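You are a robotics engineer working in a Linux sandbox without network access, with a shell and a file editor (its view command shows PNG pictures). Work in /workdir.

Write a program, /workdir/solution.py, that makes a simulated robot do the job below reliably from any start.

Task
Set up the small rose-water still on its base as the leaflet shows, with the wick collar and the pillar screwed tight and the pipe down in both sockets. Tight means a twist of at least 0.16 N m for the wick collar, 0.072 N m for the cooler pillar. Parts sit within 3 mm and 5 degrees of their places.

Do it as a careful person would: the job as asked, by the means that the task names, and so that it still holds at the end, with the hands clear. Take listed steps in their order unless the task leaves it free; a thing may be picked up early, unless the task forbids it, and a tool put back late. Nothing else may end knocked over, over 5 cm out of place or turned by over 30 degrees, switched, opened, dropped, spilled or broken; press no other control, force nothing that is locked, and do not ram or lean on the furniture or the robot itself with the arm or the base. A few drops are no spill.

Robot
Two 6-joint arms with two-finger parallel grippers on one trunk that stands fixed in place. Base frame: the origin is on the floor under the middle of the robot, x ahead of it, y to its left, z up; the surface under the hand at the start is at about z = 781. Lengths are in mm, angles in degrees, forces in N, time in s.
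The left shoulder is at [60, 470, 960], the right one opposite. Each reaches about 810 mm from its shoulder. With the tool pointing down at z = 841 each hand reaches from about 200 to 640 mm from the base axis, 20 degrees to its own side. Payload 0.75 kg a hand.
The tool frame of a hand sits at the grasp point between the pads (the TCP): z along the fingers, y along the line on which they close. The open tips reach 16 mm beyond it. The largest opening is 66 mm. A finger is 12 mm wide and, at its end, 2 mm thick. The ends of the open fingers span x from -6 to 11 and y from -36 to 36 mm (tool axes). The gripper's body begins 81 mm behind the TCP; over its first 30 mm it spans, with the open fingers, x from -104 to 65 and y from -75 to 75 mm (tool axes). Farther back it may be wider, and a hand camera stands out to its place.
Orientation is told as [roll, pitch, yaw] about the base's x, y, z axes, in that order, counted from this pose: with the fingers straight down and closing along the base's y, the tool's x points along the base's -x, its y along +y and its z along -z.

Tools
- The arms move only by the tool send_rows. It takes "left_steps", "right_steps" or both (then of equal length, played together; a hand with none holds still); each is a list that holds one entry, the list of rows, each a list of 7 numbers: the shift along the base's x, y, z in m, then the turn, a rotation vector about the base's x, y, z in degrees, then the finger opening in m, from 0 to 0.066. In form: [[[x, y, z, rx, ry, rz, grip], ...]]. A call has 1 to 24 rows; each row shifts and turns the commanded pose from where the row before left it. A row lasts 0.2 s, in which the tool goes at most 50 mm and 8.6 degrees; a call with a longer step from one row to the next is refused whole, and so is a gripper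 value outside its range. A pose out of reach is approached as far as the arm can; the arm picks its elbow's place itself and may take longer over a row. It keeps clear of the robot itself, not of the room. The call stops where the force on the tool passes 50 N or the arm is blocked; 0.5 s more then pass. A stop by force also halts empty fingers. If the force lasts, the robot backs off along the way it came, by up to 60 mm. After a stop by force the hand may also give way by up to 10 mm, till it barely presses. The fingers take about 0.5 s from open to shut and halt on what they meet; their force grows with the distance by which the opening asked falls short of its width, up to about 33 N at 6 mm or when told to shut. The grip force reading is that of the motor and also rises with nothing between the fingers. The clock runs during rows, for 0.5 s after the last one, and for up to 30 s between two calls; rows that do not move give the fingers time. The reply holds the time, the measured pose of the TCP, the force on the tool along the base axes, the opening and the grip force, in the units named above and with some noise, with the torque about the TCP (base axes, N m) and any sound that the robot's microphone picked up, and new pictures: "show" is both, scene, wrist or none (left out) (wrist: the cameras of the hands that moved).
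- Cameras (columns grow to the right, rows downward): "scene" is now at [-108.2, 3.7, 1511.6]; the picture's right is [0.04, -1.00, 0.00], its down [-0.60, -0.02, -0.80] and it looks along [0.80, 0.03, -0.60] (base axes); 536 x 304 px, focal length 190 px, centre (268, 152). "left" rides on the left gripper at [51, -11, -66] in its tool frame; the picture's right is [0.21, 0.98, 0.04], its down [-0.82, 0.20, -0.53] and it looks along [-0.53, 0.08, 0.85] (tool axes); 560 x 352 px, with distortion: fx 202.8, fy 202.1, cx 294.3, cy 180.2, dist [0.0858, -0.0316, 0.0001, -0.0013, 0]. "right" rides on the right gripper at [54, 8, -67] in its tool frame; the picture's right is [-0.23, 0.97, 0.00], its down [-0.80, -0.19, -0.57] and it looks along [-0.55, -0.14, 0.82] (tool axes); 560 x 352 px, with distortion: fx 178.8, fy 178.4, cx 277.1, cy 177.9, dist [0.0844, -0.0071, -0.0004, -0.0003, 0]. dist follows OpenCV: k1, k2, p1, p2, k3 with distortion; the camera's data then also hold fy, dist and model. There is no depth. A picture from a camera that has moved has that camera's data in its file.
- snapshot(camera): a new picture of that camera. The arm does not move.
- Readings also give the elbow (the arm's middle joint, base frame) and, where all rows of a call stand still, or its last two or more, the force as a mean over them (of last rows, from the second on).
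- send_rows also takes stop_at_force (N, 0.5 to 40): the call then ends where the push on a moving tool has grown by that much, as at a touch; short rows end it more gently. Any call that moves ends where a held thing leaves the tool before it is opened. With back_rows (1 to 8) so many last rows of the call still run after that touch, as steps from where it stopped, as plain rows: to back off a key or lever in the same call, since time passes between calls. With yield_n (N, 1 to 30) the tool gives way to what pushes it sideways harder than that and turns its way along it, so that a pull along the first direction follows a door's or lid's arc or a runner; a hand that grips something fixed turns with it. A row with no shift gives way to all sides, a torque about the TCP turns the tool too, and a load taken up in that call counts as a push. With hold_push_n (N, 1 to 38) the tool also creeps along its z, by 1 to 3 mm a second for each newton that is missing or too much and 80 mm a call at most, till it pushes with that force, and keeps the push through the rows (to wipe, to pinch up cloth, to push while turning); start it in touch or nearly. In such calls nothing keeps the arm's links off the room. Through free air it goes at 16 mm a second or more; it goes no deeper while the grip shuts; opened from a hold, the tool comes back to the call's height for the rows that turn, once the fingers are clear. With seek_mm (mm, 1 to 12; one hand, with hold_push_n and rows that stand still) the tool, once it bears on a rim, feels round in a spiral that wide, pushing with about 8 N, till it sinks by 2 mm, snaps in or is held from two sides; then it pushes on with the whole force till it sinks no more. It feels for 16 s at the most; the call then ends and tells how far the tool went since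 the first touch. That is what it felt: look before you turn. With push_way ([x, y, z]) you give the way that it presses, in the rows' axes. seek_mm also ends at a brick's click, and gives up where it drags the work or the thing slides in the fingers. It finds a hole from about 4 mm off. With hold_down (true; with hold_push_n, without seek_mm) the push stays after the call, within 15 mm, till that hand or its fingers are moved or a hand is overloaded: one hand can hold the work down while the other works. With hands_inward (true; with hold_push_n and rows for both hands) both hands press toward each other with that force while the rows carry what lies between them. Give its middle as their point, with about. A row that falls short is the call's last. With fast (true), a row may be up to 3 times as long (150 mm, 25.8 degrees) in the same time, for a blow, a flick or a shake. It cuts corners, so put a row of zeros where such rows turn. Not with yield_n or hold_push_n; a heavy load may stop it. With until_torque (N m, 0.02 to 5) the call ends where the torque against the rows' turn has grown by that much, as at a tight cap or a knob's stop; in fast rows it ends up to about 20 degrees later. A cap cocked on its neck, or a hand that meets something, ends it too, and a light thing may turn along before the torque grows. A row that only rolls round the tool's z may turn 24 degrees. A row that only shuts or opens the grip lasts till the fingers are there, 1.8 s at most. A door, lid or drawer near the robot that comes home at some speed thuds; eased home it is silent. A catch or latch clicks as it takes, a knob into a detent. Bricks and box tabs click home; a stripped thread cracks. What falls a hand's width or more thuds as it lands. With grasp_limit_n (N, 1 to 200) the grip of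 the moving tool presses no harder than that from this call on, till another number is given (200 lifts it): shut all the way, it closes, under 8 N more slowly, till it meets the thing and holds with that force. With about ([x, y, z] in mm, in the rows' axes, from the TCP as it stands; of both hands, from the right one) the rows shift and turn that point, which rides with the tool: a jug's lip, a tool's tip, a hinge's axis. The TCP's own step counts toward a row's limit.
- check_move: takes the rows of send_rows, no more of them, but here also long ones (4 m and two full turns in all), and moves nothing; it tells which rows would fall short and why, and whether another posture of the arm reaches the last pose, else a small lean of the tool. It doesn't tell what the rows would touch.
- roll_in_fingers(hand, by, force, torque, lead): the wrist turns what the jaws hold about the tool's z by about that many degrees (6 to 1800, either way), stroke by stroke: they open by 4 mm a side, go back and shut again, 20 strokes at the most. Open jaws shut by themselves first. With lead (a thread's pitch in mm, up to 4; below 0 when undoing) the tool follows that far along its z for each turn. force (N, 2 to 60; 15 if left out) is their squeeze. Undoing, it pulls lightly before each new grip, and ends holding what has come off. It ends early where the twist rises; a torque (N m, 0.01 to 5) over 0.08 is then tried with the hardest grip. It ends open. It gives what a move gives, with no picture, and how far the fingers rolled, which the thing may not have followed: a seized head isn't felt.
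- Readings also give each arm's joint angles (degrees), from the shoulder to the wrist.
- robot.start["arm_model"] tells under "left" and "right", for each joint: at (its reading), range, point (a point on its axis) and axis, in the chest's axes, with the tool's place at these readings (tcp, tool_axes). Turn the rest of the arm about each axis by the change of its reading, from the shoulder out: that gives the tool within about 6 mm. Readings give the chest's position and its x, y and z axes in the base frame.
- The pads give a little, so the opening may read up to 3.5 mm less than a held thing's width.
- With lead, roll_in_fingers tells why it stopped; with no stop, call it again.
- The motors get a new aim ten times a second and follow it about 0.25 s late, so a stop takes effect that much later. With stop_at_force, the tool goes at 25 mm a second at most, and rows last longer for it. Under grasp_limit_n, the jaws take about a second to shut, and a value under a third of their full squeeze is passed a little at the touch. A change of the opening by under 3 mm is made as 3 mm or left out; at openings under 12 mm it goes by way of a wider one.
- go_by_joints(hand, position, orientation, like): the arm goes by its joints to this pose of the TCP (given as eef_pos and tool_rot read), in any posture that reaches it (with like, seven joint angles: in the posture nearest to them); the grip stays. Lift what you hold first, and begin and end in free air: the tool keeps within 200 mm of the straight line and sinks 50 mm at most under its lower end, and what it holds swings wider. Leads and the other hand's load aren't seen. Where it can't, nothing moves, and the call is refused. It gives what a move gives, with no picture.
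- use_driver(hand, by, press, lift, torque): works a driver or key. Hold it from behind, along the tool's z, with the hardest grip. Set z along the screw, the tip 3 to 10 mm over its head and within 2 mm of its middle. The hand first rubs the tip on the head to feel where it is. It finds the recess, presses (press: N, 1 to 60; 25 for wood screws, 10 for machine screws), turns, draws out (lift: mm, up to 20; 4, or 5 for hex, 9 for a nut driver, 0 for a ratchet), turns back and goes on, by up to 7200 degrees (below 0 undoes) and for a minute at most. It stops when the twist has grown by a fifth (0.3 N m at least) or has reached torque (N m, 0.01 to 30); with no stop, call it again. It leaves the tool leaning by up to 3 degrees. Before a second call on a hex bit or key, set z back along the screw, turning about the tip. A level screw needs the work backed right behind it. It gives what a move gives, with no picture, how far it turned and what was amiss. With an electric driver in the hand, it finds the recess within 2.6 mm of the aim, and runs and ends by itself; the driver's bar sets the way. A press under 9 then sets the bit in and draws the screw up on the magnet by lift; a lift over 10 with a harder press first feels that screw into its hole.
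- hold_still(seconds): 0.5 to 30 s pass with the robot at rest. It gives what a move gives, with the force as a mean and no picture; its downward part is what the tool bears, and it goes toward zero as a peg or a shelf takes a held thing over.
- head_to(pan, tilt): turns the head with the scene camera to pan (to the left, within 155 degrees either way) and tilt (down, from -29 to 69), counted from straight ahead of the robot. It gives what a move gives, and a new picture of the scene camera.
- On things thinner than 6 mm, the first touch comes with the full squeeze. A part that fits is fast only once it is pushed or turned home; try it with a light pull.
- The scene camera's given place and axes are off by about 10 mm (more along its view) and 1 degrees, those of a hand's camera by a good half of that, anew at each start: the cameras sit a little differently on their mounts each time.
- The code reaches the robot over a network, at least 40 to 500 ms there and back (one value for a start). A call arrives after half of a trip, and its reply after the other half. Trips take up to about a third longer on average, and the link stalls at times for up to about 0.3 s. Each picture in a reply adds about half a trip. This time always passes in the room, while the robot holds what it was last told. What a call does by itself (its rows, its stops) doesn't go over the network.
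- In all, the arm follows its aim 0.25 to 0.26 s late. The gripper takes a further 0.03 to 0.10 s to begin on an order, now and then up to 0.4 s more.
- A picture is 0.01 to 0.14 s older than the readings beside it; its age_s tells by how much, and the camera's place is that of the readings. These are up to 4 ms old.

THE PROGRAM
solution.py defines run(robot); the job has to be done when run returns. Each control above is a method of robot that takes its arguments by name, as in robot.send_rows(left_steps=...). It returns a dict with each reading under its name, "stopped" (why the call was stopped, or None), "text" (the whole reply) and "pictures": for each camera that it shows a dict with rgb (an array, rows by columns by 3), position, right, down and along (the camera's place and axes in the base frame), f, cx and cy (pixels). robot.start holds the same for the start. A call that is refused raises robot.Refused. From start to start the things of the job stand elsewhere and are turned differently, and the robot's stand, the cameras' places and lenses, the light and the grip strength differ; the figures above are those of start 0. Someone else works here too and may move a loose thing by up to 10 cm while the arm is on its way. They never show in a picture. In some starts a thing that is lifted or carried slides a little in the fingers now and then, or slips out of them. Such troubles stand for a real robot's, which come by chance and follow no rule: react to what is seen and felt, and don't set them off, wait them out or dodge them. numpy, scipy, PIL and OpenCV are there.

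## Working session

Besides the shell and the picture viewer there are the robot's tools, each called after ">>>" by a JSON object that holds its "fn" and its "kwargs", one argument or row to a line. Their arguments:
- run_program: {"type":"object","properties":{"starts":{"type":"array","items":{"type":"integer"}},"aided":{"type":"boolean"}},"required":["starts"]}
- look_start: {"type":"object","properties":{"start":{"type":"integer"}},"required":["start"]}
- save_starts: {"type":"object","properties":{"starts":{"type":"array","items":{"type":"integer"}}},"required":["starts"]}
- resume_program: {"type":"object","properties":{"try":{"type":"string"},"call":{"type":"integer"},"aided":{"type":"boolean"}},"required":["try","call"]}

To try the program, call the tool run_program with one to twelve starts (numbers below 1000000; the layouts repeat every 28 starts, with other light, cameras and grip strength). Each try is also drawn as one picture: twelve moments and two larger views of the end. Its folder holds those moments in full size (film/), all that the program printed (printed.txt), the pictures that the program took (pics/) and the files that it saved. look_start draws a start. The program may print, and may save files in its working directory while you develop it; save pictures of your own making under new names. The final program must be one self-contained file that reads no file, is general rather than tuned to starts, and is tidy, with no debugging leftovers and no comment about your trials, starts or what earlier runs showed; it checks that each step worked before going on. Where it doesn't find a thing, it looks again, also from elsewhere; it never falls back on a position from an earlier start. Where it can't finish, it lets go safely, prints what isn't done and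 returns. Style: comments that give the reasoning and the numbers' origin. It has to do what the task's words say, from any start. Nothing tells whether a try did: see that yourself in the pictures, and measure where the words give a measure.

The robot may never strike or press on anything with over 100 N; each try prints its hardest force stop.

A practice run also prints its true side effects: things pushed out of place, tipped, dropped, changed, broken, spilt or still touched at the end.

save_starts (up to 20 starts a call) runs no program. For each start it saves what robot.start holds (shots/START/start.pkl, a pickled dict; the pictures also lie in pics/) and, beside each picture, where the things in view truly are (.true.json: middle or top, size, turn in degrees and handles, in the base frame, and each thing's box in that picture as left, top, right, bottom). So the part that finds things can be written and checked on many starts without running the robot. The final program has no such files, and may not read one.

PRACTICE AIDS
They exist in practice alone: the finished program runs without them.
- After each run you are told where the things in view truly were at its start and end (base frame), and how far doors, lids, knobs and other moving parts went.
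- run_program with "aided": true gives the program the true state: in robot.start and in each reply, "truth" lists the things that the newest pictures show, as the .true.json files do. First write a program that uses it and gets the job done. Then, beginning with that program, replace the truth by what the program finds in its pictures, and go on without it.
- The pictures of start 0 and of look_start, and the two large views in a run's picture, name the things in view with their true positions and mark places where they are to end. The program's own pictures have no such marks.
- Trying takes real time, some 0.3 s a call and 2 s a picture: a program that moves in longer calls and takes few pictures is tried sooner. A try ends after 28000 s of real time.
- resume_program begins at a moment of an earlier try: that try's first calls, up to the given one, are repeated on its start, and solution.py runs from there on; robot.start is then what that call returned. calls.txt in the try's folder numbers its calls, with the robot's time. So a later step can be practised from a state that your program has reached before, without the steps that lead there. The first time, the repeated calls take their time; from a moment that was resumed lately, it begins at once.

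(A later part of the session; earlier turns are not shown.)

>>> {"fn": "run_program", "kwargs": {
  "starts": [1,3,4,9,13,18],
  "aided": true
}}

```text
start 1: the program ran to its end; ended at 1665 s after 1032 calls; force stops 0; side effects: rs head on the floor; picture: runs/034_start1/film.png
truly, at the start (base frame, mm): still base middle [511.0, -31.0, 800.0], turned -71.0 degrees; spirit burner middle [300.0, 228.0, 823.0], turned -106.0 degrees; stove ring middle [303.0, 344.0, 838.0], turned 100.0 degrees; still pot middle [477.0, 352.0, 846.0], turned -1.0 degrees; petal basket middle [426.0, 200.0, 834.0], turned 100.0 degrees; onion head middle [512.0, 251.0, 844.0], turned 154.0 degrees; receiver bottle middle [442.0, -456.0, 841.0], turned 112.0 degrees; drip funnel middle [360.0, -300.0, 803.0], turned 148.0 degrees; cooler drum middle [530.0, -307.0, 835.0], turned -84.0 degrees; swan neck pipe middle [634.0, -361.0, 828.0], turned -89.0 degrees; wick collar middle [448.0, -362.0, 817.0], turned -113.0 degrees; cooler pillar middle [566.0, -432.0, 866.0], turned 123.0 degrees; still pot board middle [422.0, 293.0, 794.0], turned -84.0 degrees; still cooler board middle [527.0, -363.0, 807.0], turned -89.0 degrees
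truly, at the end (base frame, mm): still base middle [509.0, -38.0, 800.0], turned -73.0 degrees; spirit burner middle [488.0, 28.0, 813.0], turned 53.0 degrees; stove ring middle [489.0, 28.0, 836.0], turned 129.0 degrees; still pot middle [486.0, 34.0, 905.0], turned -84.0 degrees; petal basket middle [476.0, 52.0, 919.0], turned 51.0 degrees; receiver bottle middle [534.0, -122.0, 831.0], turned 138.0 degrees; drip funnel middle [534.0, -122.0, 872.0], turned 111.0 degrees; cooler drum middle [552.0, -118.0, 944.0], turned -71.0 degrees; swan neck pipe middle [511.0, -44.0, 1000.0], turned -75.0 degrees; cooler pillar middle [586.0, -107.0, 881.0], turned 61.0 degrees; still pot board middle [422.0, 294.0, 794.0], turned -84.0 degrees; small green t-shirt middle [333.0, 703.0, 819.0], its own corners (two of the hem, then the upper outer ends) [[319.0, 652.0, 791.0], [316.0, 718.0, 791.0], [301.0, 785.0, 791.0], [378.0, 643.0, 791.0]], the middle of its top edge [340.0, 759.0, 812.0], 20% lying open; still cooler board middle [527.0, -363.0, 807.0], turned -89.0 degrees; small wicker basket middle [327.0, 701.0, 821.0], turned -83.0 degrees; saffron mortar middle [561.0, 650.0, 818.0], turned -83.0 degrees
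truly, parts that move: kitchen scale tare button slides from 0 (shut) to 2 (open) mm: -0 at the start, -0 to -0 on the way, -0 at the end
Starting over with the burner: the burner is not where it was.
Starting over with the pipe: the pipe does not sit right.
Starting over with the pot: the pot is nowhere to be seen.
Starting over with the pot: the pot is nowhere to be seen.
Starting over with the pot: the pot is nowhere to be seen.
Starting over with the pot: the pot is nowhere to be seen.
Starting over with the pot: the pot is nowhere to be seen.
Stopped: the pot is nowhere to be seen. Not done: seat the pot, seat the head, seat the pipe.

start 3: the program ran to its end; ended at 928 s after 500 calls; force stops 0; side effects: none; picture: runs/034_start3/film.png
truly, at the start (base frame, mm): still base middle [518.0, 74.0, 803.0], turned -101.0 degrees; spirit burner middle [329.0, 317.0, 826.0], turned 108.0 degrees; stove ring middle [322.0, 475.0, 842.0], turned -101.0 degrees; still pot middle [511.0, 462.0, 850.0], turned -154.0 degrees; petal basket middle [400.0, 316.0, 837.0], turned -62.0 degrees; onion head middle [513.0, 323.0, 848.0], turned -49.0 degrees; receiver bottle middle [439.0, -326.0, 845.0], turned 3.0 degrees; drip funnel middle [339.0, -228.0, 800.0], turned -7.0 degrees; cooler drum middle [513.0, -210.0, 839.0], turned -85.0 degrees; swan neck pipe middle [623.0, -258.0, 832.0], turned -85.0 degrees; wick collar middle [402.0, -268.0, 821.0], turned 73.0 degrees; cooler pillar middle [558.0, -336.0, 871.0], turned 45.0 degrees; still cooler board middle [513.0, -267.0, 811.0], turned -85.0 degrees; still pot board middle [425.0, 411.0, 797.0], turned -81.0 degrees
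truly, at the end (base frame, mm): still base middle [518.0, 74.0, 803.0], turned -101.0 degrees; spirit burner middle [379.0, 16.0, 805.0], turned 117.0 degrees; stove ring middle [322.0, 475.0, 842.0], turned -101.0 degrees; still pot middle [511.0, 462.0, 850.0], turned -154.0 degrees; petal basket middle [400.0, 316.0, 837.0], turned -62.0 degrees; onion head middle [513.0, 323.0, 848.0], turned -49.0 degrees; receiver bottle middle [496.0, -280.0, 845.0], turned 7.0 degrees; drip funnel middle [339.0, -228.0, 800.0], turned -7.0 degrees; cooler drum middle [513.0, -210.0, 839.0], turned -85.0 degrees; swan neck pipe middle [623.0, -258.0, 832.0], turned -85.0 degrees; wick collar middle [379.0, 16.0, 827.0], turned 70.0 degrees; cooler pillar middle [558.0, -336.0, 871.0], turned 45.0 degrees; still pot board middle [425.0, 411.0, 797.0], turned -81.0 degrees; still cooler board middle [513.0, -267.0, 811.0], turned -85.0 degrees; small green t-shirt middle [361.0, 780.0, 821.0], its own corners (two of the hem, then the upper outer ends) [[345.0, 730.0, 794.0], [344.0, 796.0, 793.0], [332.0, 863.0, 794.0], [404.0, 718.0, 794.0]], the middle of its top edge [370.0, 836.0, 814.0], 20% lying open; small wicker basket middle [355.0, 778.0, 824.0], turned -85.0 degrees
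truly, parts that move: kitchen scale tare button slides from 0 (shut) to 2 (open) mm: -0 at the start, -0 to -0 on the way, -0 at the end
Starting over with the collar: a move would leave the left arm's reach.
Starting over with the collar: stopped in row 23 (left hand): the held thing left the tool; the commanded pose is now the measured one.
Starting over with the collar: stopped in row 19 (left hand): the held thing left the tool; the commanded pose is now the measured one.
Starting over with the collar: the fingers have missed the collar.
Starting over with the collar: the fingers have missed the collar.
Stopped: a move would leave the left arm's reach. Not done: tighten the collar, seat the burner, seat the ring, seat the pot, seat the basket, seat the head, seat the pillar, tighten the pillar, seat the bottle, seat the funnel, seat the drum, seat the pipe.

start 4: the program ran to its end; ended at 1120 s after 738 calls; force stops 0; side effects: none; picture: runs/034_start4/film.png
truly, at the start (base frame, mm): still base middle [480.0, -91.0, 792.0], turned -88.0 degrees; spirit burner middle [550.0, -336.0, 815.0], turned -103.0 degrees; stove ring middle [408.0, -427.0, 832.0], turned -142.0 degrees; still pot middle [559.0, -432.0, 839.0], turned 57.0 degrees; petal basket middle [483.0, -323.0, 827.0], turned -38.0 degrees; onion head middle [360.0, -309.0, 837.0], turned 102.0 degrees; receiver bottle middle [503.0, 375.0, 833.0], turned 62.0 degrees; drip funnel middle [290.0, -352.0, 795.0], turned -54.0 degrees; cooler drum middle [434.0, 237.0, 828.0], turned 90.0 degrees; swan neck pipe middle [330.0, 295.0, 820.0], turned 90.0 degrees; wick collar middle [517.0, 281.0, 809.0], turned 126.0 degrees; cooler pillar middle [401.0, 365.0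, 859.0], turned 98.0 degrees; still cooler board middle [439.0, 294.0, 799.0], turned 90.0 degrees
truly, at the end (base frame, mm): still base middle [478.0, -94.0, 792.0], turned -89.0 degrees; spirit burner middle [477.0, -23.0, 805.0], turned -5.0 degrees; stove ring middle [477.0, -23.0, 829.0], turned -55.0 degrees; still pot middle [477.0, -24.0, 897.0], turned 124.0 degrees; onion head middle [477.0, -25.0, 969.0], turned 70.0 degrees; receiver bottle middle [481.0, -184.0, 824.0], turned 78.0 degrees; drip funnel middle [481.0, -184.0, 865.0], turned -126.0 degrees; cooler drum middle [498.0, -185.0, 939.0], turned -87.0 degrees; swan neck pipe middle [477.0, -105.0, 1007.0], turned -89.0 degrees; wick collar middle [477.0, -23.0, 826.0], turned -79.0 degrees; cooler pillar middle [535.0, -183.0, 874.0], turned 40.0 degrees; still pot board middle [458.0, -394.0, 787.0], turned 88.0 degrees; small green t-shirt middle [379.0, 657.0, 810.0], its own corners (two of the hem, then the upper outer ends) [[359.0, 609.0, 783.0], [364.0, 675.0, 783.0], [357.0, 742.0, 783.0], [417.0, 593.0, 783.0]], the middle of its top edge [392.0, 712.0, 803.0], 20% lying open; small wicker basket middle [373.0, 656.0, 813.0], turned -89.0 degrees; still cooler board middle [439.0, 294.0, 799.0], turned 90.0 degrees; saffron mortar middle [599.0, 579.0, 810.0], turned -89.0 degrees
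truly, parts that move: kitchen scale tare button slides from 0 (shut) to 2 (open) mm: -0 at the start, -0 to -0 on the way, -0 at the end
Starting over with the pipe: the pipe does not sit right.
The still is set up.

start 9: the program ran to its end; ended at 1132 s after 780 calls; force stops 0; side effects: none; picture: runs/034_start9/film.png
truly, at the start (base frame, mm): still base middle [588.0, 7.0, 790.0], turned -71.0 degrees; spirit burner middle [389.0, 226.0, 814.0], turned 97.0 degrees; stove ring middle [558.0, 363.0, 830.0], turned -143.0 degrees; still pot middle [393.0, 362.0, 837.0], turned 120.0 degrees; petal basket middle [481.0, 257.0, 825.0], turned 152.0 degrees; onion head middle [597.0, 272.0, 835.0], turned 53.0 degrees; receiver bottle middle [504.0, -440.0, 831.0], turned -35.0 degrees; drip funnel middle [493.0, -310.0, 799.0], turned 69.0 degrees; cooler drum middle [595.0, -297.0, 825.0], turned -80.0 degrees; swan neck pipe middle [706.0, -335.0, 818.0], turned -80.0 degrees; wick collar middle [482.0, -379.0, 807.0], turned 6.0 degrees; cooler pillar middle [649.0, -416.0, 856.0], turned -175.0 degrees; still pot board middle [484.0, 329.0, 785.0], turned -83.0 degrees
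truly, at the end (base frame, mm): still base middle [584.0, 1.0, 790.0], turned -73.0 degrees; spirit burner middle [564.0, 67.0, 803.0], turned 120.0 degrees; stove ring middle [565.0, 67.0, 826.0], turned 120.0 degrees; still pot middle [565.0, 68.0, 894.0], turned 62.0 degrees; onion head middle [566.0, 68.0, 965.0], turned 2.0 degrees; receiver bottle middle [610.0, -85.0, 822.0], turned 42.0 degrees; drip funnel middle [611.0, -85.0, 862.0], turned 160.0 degrees; cooler drum middle [627.0, -79.0, 935.0], turned -73.0 degrees; swan neck pipe middle [586.0, -9.0, 1002.0], turned -75.0 degrees; wick collar middle [564.0, 67.0, 824.0], turned -101.0 degrees; cooler pillar middle [662.0, -69.0, 871.0], turned 179.0 degrees; small green t-shirt middle [335.0, 676.0, 809.0], its own corners (two of the hem, then the upper outer ends) [[325.0, 625.0, 781.0], [317.0, 690.0, 781.0], [298.0, 756.0, 781.0], [385.0, 620.0, 781.0]], the middle of its top edge [338.0, 733.0, 802.0], 20% lying open; small wicker basket middle [330.0, 674.0, 811.0], turned -78.0 degrees; still pot board middle [484.0, 329.0, 785.0], turned -83.0 degrees; still cooler board middle [600.0, -353.0, 797.0], turned -80.0 degrees; saffron mortar middle [551.0, 703.0, 808.0], turned -22.0 degrees
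truly, parts that move: kitchen scale tare button slides from 0 (shut) to 2 (open) mm: -0 at the start, -0 to -0 on the way, -0 at the end
Starting over with the pipe: the pipe does not sit right.
The still is set up.

start 13: the program ran to its end; ended at 770 s after 455 calls; force stops 0; side effects: rs burner is still touched; picture: runs/034_start13/film.png
truly, at the start (base frame, mm): still base middle [564.0, 122.0, 805.0], turned -86.0 degrees; spirit burner middle [374.0, 368.0, 830.0], turned 16.0 degrees; stove ring middle [378.0, 481.0, 846.0], turned -108.0 degrees; still pot middle [574.0, 482.0, 854.0], turned -80.0 degrees; petal basket middle [488.0, 348.0, 841.0], turned -29.0 degrees; onion head middle [579.0, 364.0, 852.0], turned -74.0 degrees; receiver bottle middle [428.0, -263.0, 848.0], turned -69.0 degrees; drip funnel middle [450.0, -132.0, 814.0], turned 85.0 degrees; cooler drum middle [555.0, -154.0, 842.0], turned -99.0 degrees; swan neck pipe middle [653.0, -229.0, 834.0], turned -99.0 degrees; wick collar middle [419.0, -202.0, 823.0], turned 25.0 degrees; cooler pillar middle [568.0, -290.0, 874.0], turned 27.0 degrees; still cooler board middle [542.0, -211.0, 813.0], turned -99.0 degrees; still pot board middle [480.0, 434.0, 800.0], turned -86.0 degrees
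truly, at the end (base frame, mm): still base middle [564.0, 122.0, 805.0], turned -86.0 degrees; spirit burner middle [501.0, 70.0, 1157.0], turned -54.0 degrees; stove ring middle [378.0, 481.0, 846.0], turned -108.0 degrees; still pot middle [574.0, 482.0, 854.0], turned -80.0 degrees; petal basket middle [488.0, 348.0, 841.0], turned -29.0 degrees; onion head middle [579.0, 364.0, 852.0], turned -74.0 degrees; receiver bottle middle [428.0, -263.0, 848.0], turned -69.0 degrees; drip funnel middle [450.0, -132.0, 814.0], turned 85.0 degrees; cooler drum middle [555.0, -154.0, 842.0], turned -99.0 degrees; swan neck pipe middle [653.0, -229.0, 834.0], turned -99.0 degrees; wick collar middle [498.0, 80.0, 1176.0], turned 29.0 degrees; cooler pillar middle [568.0, -290.0, 874.0], turned 27.0 degrees; still pot board middle [480.0, 434.0, 800.0], turned -86.0 degrees; still cooler board middle [542.0, -211.0, 813.0], turned -99.0 degrees
truly, parts that move: kitchen scale tare button slides from 0 (shut) to 2 (open) mm: -0 at the start, -0 to -0 on the way, -0 at the end
Starting over with the burner: the burner has slipped out of the fingers.
Starting over with the burner: the burner does not sit right.
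Starting over with the collar: the left arm has no free way.
Starting over with the collar: stopped in row 11 (left hand): the held thing left the tool; the commanded pose is now the measured one.
Starting over with the collar: stopped in row 15 (left hand): the held thing left the tool; the commanded pose is now the measured one.
Starting over with the collar: there is no room to set the burner down.
Starting over with the collar: there is no room to set the burner down.
Stopped: there is no room to set the burner down. Not done: tighten the collar, seat the burner, seat the ring, seat the pot, seat the basket, seat the head, seat the pillar, tighten the pillar, seat the bottle, seat the funnel, seat the drum, seat the pipe.

start 18: the program ran to its end; ended at 2478 s after 1390 calls; force stops 0; side effects: none; picture: runs/034_start18/film.png
truly, at the start (base frame, mm): still base middle [466.0, 12.0, 791.0], turned 96.0 degrees; spirit burner middle [479.0, 305.0, 813.0], turned 93.0 degrees; stove ring middle [392.0, 378.0, 830.0], turned -174.0 degrees; still pot middle [509.0, 455.0, 838.0], turned -159.0 degrees; petal basket middle [417.0, 248.0, 825.0], turned 10.0 degrees; onion head middle [559.0, 317.0, 836.0], turned 93.0 degrees; receiver bottle middle [388.0, -403.0, 833.0], turned 151.0 degrees; drip funnel middle [325.0, -251.0, 787.0], turned -175.0 degrees; cooler drum middle [495.0, -261.0, 827.0], turned -96.0 degrees; swan neck pipe middle [595.0, -329.0, 820.0], turned -96.0 degrees; wick collar middle [365.0, -326.0, 808.0], turned -135.0 degrees; cooler pillar middle [516.0, -394.0, 859.0], turned -147.0 degrees; still cooler board middle [485.0, -318.0, 798.0], turned -96.0 degrees; still pot board middle [468.0,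 364.0, 785.0], turned -66.0 degrees
truly, at the end (base frame, mm): still base middle [398.0, -99.0, 791.0], turned 147.0 degrees; spirit burner middle [458.0, -139.0, 804.0], turned 14.0 degrees; stove ring middle [458.0, -138.0, 828.0], turned 130.0 degrees; still pot middle [458.0, -139.0, 898.0], turned 125.0 degrees; onion head middle [457.0, -139.0, 971.0], turned 13.0 degrees; receiver bottle middle [322.0, -48.0, 823.0], turned 175.0 degrees; drip funnel middle [322.0, -48.0, 865.0], turned 150.0 degrees; cooler drum middle [311.0, -64.0, 941.0], turned 147.0 degrees; swan neck pipe middle [447.0, -76.0, 801.0], turned 7.0 degrees; cooler pillar middle [291.0, -95.0, 875.0], turned 36.0 degrees; still pot board middle [468.0, 364.0, 785.0], turned -66.0 degrees; still cooler board middle [499.0, -372.0, 798.0], turned -87.0 degrees; small green t-shirt middle [339.0, 743.0, 809.0], its own corners (two of the hem, then the upper outer ends) [[323.0, 693.0, 782.0], [323.0, 759.0, 781.0], [311.0, 826.0, 781.0], [382.0, 681.0, 781.0]], the middle of its top edge [349.0, 798.0, 802.0], 20% lying open; small wicker basket middle [334.0, 741.0, 812.0], turned -85.0 degrees
truly, parts that move: kitchen scale tare button slides from 0 (shut) to 2 (open) mm: -0 at the start, -0 to -0 on the way, -0 at the end
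Starting over with the burner: the burner has slipped out of the fingers.
Starting over with the funnel: a pose was out of reach.
Starting over with the drum: stopped in row 15 (right hand): the arm was blocked (hand on something outside); the commanded pose is now the measured one.
Starting over with the drum: the base is nowhere to be seen.
Starting over with the drum: the base is nowhere to be seen.
Starting over with the drum: the base is nowhere to be seen.
Starting over with the drum: the base is nowhere to be seen.
Starting over with the pipe: the pipe does not sit right.
Starting over with the pipe: the pipe does not sit right.
Starting over with the pipe: no hand can bring the pipe to its place.
Starting over with the pipe: no hand can bring the pipe to its place.
Starting over with the pipe: no hand can bring the pipe to its place.
Stopped: no hand can bring the pipe to its place. Not done: seat the pipe.
```

```bash
cd /workdir && ls runs | tail -7 && python3 dev/summ.py 034
```

```text
033_start9
034_start1
034_start13
034_start18
034_start3
034_start4
034_start9
034_start1 end@1031 1635.3 
  [seat burner@14] check burner 0.04 618 [0.1 0.1 0.1 0. 0. 0. ]; FAIL burner the burner is not where it was 17; 
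  [recover burner@17] review burner 0.06 2032 [-0.7 1. -0.4 -0.1 -0.1 -0. ]; 
  [seat collar@97] approach [-0.1 -0.6 -2.1 0.3 0.1 -0.2] [-6.9, 3.3, -1.4]; 
  [tighten collar@158] strokes 1450:0.12 1520:0.27 1590:0.26 sq46 n10; 
  [seat head@378] approach [-0.7 0.2 -2. 0. 0.3 0.1] [-1.8, 2.0, 1.9]; 
  [seat pillar@409] 2 descents; 
  [tighten pillar@456] strokes 1536:0.04 1606:0.23 1676:0.15 sq28 n16; 
  [seat bottle@568] 4 descents; 
  [seat drum@682] check base 0.39 1201 [ 0.4 -0.4 -1.4 0. -0. 0.5]; check base 0.39 1734 [-0.1 0.5 0.6 0. 0.1 0. ]; 
  [seat pipe@722] verify pipe 0.59 312 [ 0.9 -6.2 6.4]; FAIL pipe the pipe does not sit right 752; 
  [recover pipe@752] review ring 0.3 11193 [ 1.1 -0.5 1.6 0.1 -0.3 -0. ]; review pot 0.23 9571 [ 3.2 -0.4 2. 0.1 -2.3 -0. ]; review basket 0.21 4220 [ 1.9 3.9 -7.6 -14.3 8.8 -0.4]; review head 0.13 3753 [-1.1 -0.8 1. 0.5 0.5 -0. ]; 
  [seat pot@801] FAIL pot the pot is nowhere to be seen 801; 
  [recover pot@801] review burner 0.24 1104 [-1.8 0.7 -0.2 0.4 -0.5 -0. ]; review collar 0.2 690 [-1.9 0.4 -0.8 0.1 -0.1 -0. ]; 
  [seat pot@847] FAIL pot the pot is nowhere to be seen 847; 
  [recover pot@847] review burner 0.15 1062 [ 0.2 -1.2 -0.7 0.2 -0.4 -0. ]; review collar 0.15 679 [ 0. -1.1 -0.3 0. -0.2 -0. ]; 
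  [seat pot@893] FAIL pot the pot is nowhere to be seen 893; 
  [recover pot@893] review burner 0.12 1139 [-0.9 -0.4 -1.7 -0. -0.3 -0. ]; review collar 0.12 676 [-0.2 -0.7 -1. -0.2 -0.2 0. ]; 
  [seat pot@939] FAIL pot the pot is nowhere to be seen 939; 
  [recover pot@939] review burner 0.1 665 [-0.4 -0.9 -0.1 0.2 -0.2 -0. ]; review collar 0.11 459 [-0.4 -0.5 -0.1 -0. -0.1 -0. ]; 
  [seat pot@985] FAIL pot the pot is nowhere to be seen 985; 
  [recover pot@985] review burner 0.11 795 [-0.8 -0.7 -0.5 0.3 -0.2 -0. ]; review collar 0.13 573 [-0.5 -1. -0.6 -0.1 -0.1 0. ]; 
  [seat pot@1031] FAIL pot the pot is nowhere to be seen 1031; 
  [end@1031] FINAL pot [-5.8 -0.9 1.9] yaw -11 tilt 55; FINAL basket [-25.9 -5.2 -8.8] yaw 124 tilt 55; FINAL head [ 26.7 -212.7 -940.6] yaw 168 tilt 120; FINAL pipe [ -2.8 0.2 -11. ] yaw -2 tilt 8;
034_start3 end@499 927.8 
  [seat collar@46] approach [-1.2 -0.9 -2.6 0.1 0.3 -0.2] [3.7, -4.6, 1.6]; inhand burner 0.61 252 [ 0.9 0.8 -3.8 -1.1 -6.9 -1. ]; FAIL collar a move would leave the left arm's reach 132; 2 descents; 
  [recover collar@132] review bottle 0.16 207 [ 0.8 0. -0. 0.1 0. 0. ]; 
  [tighten collar@159] FAIL collar stopped in row 23 (left hand): the held thing left the tool; the commanded pose is now the measured one 212; strokes 570:0.06 800:-0.04 1030:0.22 sq22 n4; 
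  [tighten collar@237] FAIL collar stopped in row 19 (left hand): the held thing left the tool; the commanded pose is now the measured one 255; 
  [recover collar@255] review burner 0.46 2522 [ 4.3 -9.6 -3.6 9.2 13.4 -6.5]; 
  [tighten collar@327] FAIL collar the fingers have missed the collar 358; 
  [recover collar@358] inhand burner 0.6 435 [ -0. -0.8 -7.1 -1.1 -15.4 -2.4]; review burner 0.66 2680 [12.4 -7.1 -7.2 1.9 13.6 -9. ]; 
  [tighten collar@429] FAIL collar the fingers have missed the collar 466; strokes 1240:0.50 sq22 n1; 
  [recover collar@466] inhand burner 0.05 459 [-0.2 -0. -0.1 -0. 0.7 0. ]; inhand burner 0.39 255 [ 2.5 -1.6 -9.9 -0.5 -51.7 4.8]; inhand burner 0.29 238 [ 0. -0.1 0. -0. -0.8 0. ]; inhand burner 0.82 131 [ 9.8 0.7 -1.1 1.6 -43.2 -7.1]; FAIL collar a move would leave the left arm's reach 474; 
  [end@499] FINAL burner [ 155.5 -125.4 -11.2] yaw -142 tilt 0; FINAL ring [-284.2 -268.9 1.3] yaw 0 tilt 0; FINAL pot [-307.5 -80.9 -59.4] yaw -53 tilt 0; FINAL basket [-143. -162. -97.9] yaw 39 tilt 0; FINAL head [-171.4 -52.4 -134.2] yaw 52 tilt 0; FINAL pillar [303.8 61.5 -16.3] yaw 146 tilt 0; FINAL bottle [260.7 46. 9.1] yaw 108 tilt 0; FINAL funnel [ 239.6 -118.1 -77.2] yaw 94 tilt 63; FINAL drum [ 188.7 30.5 -113.1] yaw 16 tilt 0; FINAL pipe [ 296.4 166.4 -188.8] yaw 16 tilt 0;
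034_start4 end@737 1110.9 
  [seat collar@51] check burner 0.41 385 [ 1. -0.3 0.7 0.1 -1.1 0.6]; 
  [tighten collar@109] approach [ 0.4 -1.4 -1.8 0.2 0. 0.3] [-0.8, 1.3, 1.0]; strokes 1250:0.09 1320:0.67 1390:0.39 sq28 n7; 
  [seat pot@248] inhand pot 0.57 910 [-1.2 -0.1 7.9 0.6 -3.5 1.8]; 
  [seat pillar@352] inhand pillar 0.9 278 [ 4.8 1.2 -2.8 -0.4 2.6 0.4]; 2 descents; 
  [tighten pillar@421] strokes 1440:0.01 1536:0.25 1606:0.15 sq22 n8; 
  [seat bottle@506] 2 descents; 
  [seat pipe@653] verify pipe 0.51 435 [ 3.5 -3.7 8.5]; FAIL pipe the pipe does not sit right 690; 
  [recover pipe@690] review basket 0.59 318 [-5.2 7.9 -3.9 6.1 5.3 0.2];
034_start9 end@779 1119.9 
  [seat collar@50] approach [ 0.5 -0.3 2.5 0.4 -0.6 0.1] [-1.0, 0.6, -4.5]; 
  [tighten collar@113] approach [-1.3 -0.4 -2.5 -0.6 0.5 0.2] [-9.6, -9.8, -1.4]; strokes 1000:0.07 1200:0.37 1270:0.39 sq22 n6; 
  [seat burner@171] check burner 0.41 483 [-1.3 0.2 0.8 1.4 2. -0.2]; 
  [tighten pillar@387] strokes 1500:-0.02 1550:0.26 1600:0.31 sq28 n32; 
  [seat pipe@694] verify pipe 0.68 315 [3.3 1.5 6.2]; FAIL pipe the pipe does not sit right 730; 
  [recover pipe@730] review basket 0.44 95 [ 5.4 -6.5 -3.5 -5.4 -7.6 -0. ]; 
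  [end@779] FINAL head [0.7 2.4 0.8] yaw 75 tilt 0;
034_start13 end@454 768.8 
  [seat burner@14] FAIL burner the burner has slipped out of the fingers 25; 
  [seat burner@75] verify burner 0.52 554 [2.5 2.6 8. ]; FAIL burner the burner does not sit right 127; 2 descents; 
  [seat collar@176] approach [-0.1 1. -2.6 -0. -0.2 -1.3] [-6.8, -2.1, -3.0]; FAIL collar the left arm has no free way 236; 
  [seat burner@261] approach [ 0.1 -0.4 -2.2 0.2 0.3 -0.3] [4.8, -4.0, 3.7]; inhand burner 0.62 510 [ 0.7 -0.6 6.4 0.9 -0.8 0.4]; 
  [tighten collar@356] FAIL collar stopped in row 11 (left hand): the held thing left the tool; the commanded pose is now the measured one 408; strokes 700:-0.00 900:-0.01 1100:0.15 sq22 n5; 
  [tighten collar@433] FAIL collar stopped in row 15 (left hand): the held thing left the tool; the commanded pose is now the measured one 448; 
  [recover collar@448] FAIL collar there is no room to set the burner down 454; 
  [recover collar@454] FAIL collar there is no room to set the burner down 454; FAIL collar there is no room to set the burner down 454; 
  [end@454] FINAL burner [120.9 -66.5 338.6] yaw 32 tilt 30; FINAL ring [-297.7 -160.5 2.6] yaw -22 tilt 0; FINAL pot [-285. 35.1 -59.3] yaw 6 tilt 0; FINAL basket [-157.3 -60. -98.3] yaw 57 tilt 0; FINAL head [-166.9 31.8 -135.6] yaw 12 tilt 0; FINAL pillar [318.5 -81.8 -16.8] yaw 113 tilt 0; FINAL bottle [ 281.8 -162.5 9.6] yaw 17 tilt 0; FINAL funnel [ 152.7 -131.4 -66.6] yaw 171 tilt 0; FINAL drum [ 182. -47.3 -114.9] yaw -13 tilt 0; FINAL pipe [ 346.7 64.3 -192.9] yaw -13 tilt 0;
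034_start18 end@1389 2465.2 
  [seat burner@14] FAIL burner the burner has slipped out of the fingers 27; 
  [tighten collar@174] strokes 1230:0.14 1300:0.41 1370:0.54 sq28 n7; 
  [tighten pillar@448] strokes 1676:0.02 1746:0.28 1816:0.29 sq40 n11; 
  [seat bottle@554] 2 descents; 
  [seat funnel@637] FAIL funnel a pose was out of reach 643; 
  [recover funnel@643] review basket 0.62 312 [-6.6 -1.1 1.1 5.1 1.8 0.2]; 
  [seat drum@725] FAIL drum stopped in row 15 (right hand): the arm was blocked (hand on something outside); the commanded pose is now the measured ; 
  [recover drum@726] review base 0.06 24234 [ 2.1 0.2 1.1 -0. 0. 0.6]; review drum 0.09 4991 [ 0.9 2.5 0.1 0.2 -0.4 -1.4]; review pipe 0.27 3270 [-2.3 -3. 4.9 4.6 7. 9.8]; FAIL drum the base is nowhere to be seen 776; 
  [recover drum@776] FAIL drum the base is nowhere to be seen 822; 
  [recover drum@822] FAIL drum the base is nowhere to be seen 868; 
  [recover drum@868] FAIL drum the base is nowhere to be seen 914; 
  [seat pipe@995] verify pipe 0.57 322 [ 3.9 -6.1 8.3]; FAIL pipe the pipe does not sit right 1036; 
  [recover pipe@1036] review basket 0.5 505 [-9.9 -3. 0.4 2.2 3.8 0. ]; review pipe 0.65 1853 [ 0.1 -8.5 6.8 -8.9 -4.1 -0.4]; 
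  [seat pipe@1082] inhand pipe 0.25 188 [-0.9 -0.1 1.1 -0. -1.2 -0. ]; inhand pipe 0.25 188 [-0.9 -0.1 1.1 -0. -1.2 -0. ]; inhand pipe 0.45 172 [ 7.7 -2.3 -5.8 1.3 4.1 -1.5]; verify pipe 0.24 354 [ 2.3 -0.9 9.6]; FAIL pipe the pipe does not sit right 1171; 4 descents; 
  [recover pipe@1171] review basket 0.52 456 [-4.3 5.2 -0.3 6.9 -1.4 -0. ]; review pillar 0.27 4155 [-0.8 0.9 -0.1 0.1 0.3 -0. ]; review drum 0.47 3195 [-11.2 3.4 0.3 -3.4 1.2 7.5]; review pipe 0.12 1394 [ 1.7 -0. -0.4 -0.3 0.7 -1.5]; 
  [seat pipe@1252] FAIL pipe no hand can bring the pipe to its place 1252; 
  [seat pipe@1299] FAIL pipe no hand can bring the pipe to its place 1299; 
  [recover pipe@1299] review basket 0.57 416 [-11.1 0.2 -3.8 -0.8 10.2 0.1]; 
  [seat pipe@1343] FAIL pipe no hand can bring the pipe to its place 1343; 
  [recover pipe@1343] review basket 0.57 491 [-8.8 1.5 -3.6 0.8 6.8 0.1]; 
  [seat pipe@1389] FAIL pipe no hand can bring the pipe to its place 1389; 
  [end@1389] FINAL pipe [ -38.1 -46. -209.2] yaw -140 tilt 87;
```

```bash
cd /workdir && ls && wc -l src/*
```

```text
dev
old
pics
runs
shots
solution.py
src
start0
   155 src/a_kinematics.py
   178 src/b_rig.py
   214 src/c_camera.py
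   145 src/d_shapes.py
   188 src/e_fit.py
   246 src/f_scene.py
   105 src/g_room.py
   271 src/h_plan.py
   251 src/i_handling.py
   219 src/j_job.py
  1972 total
```

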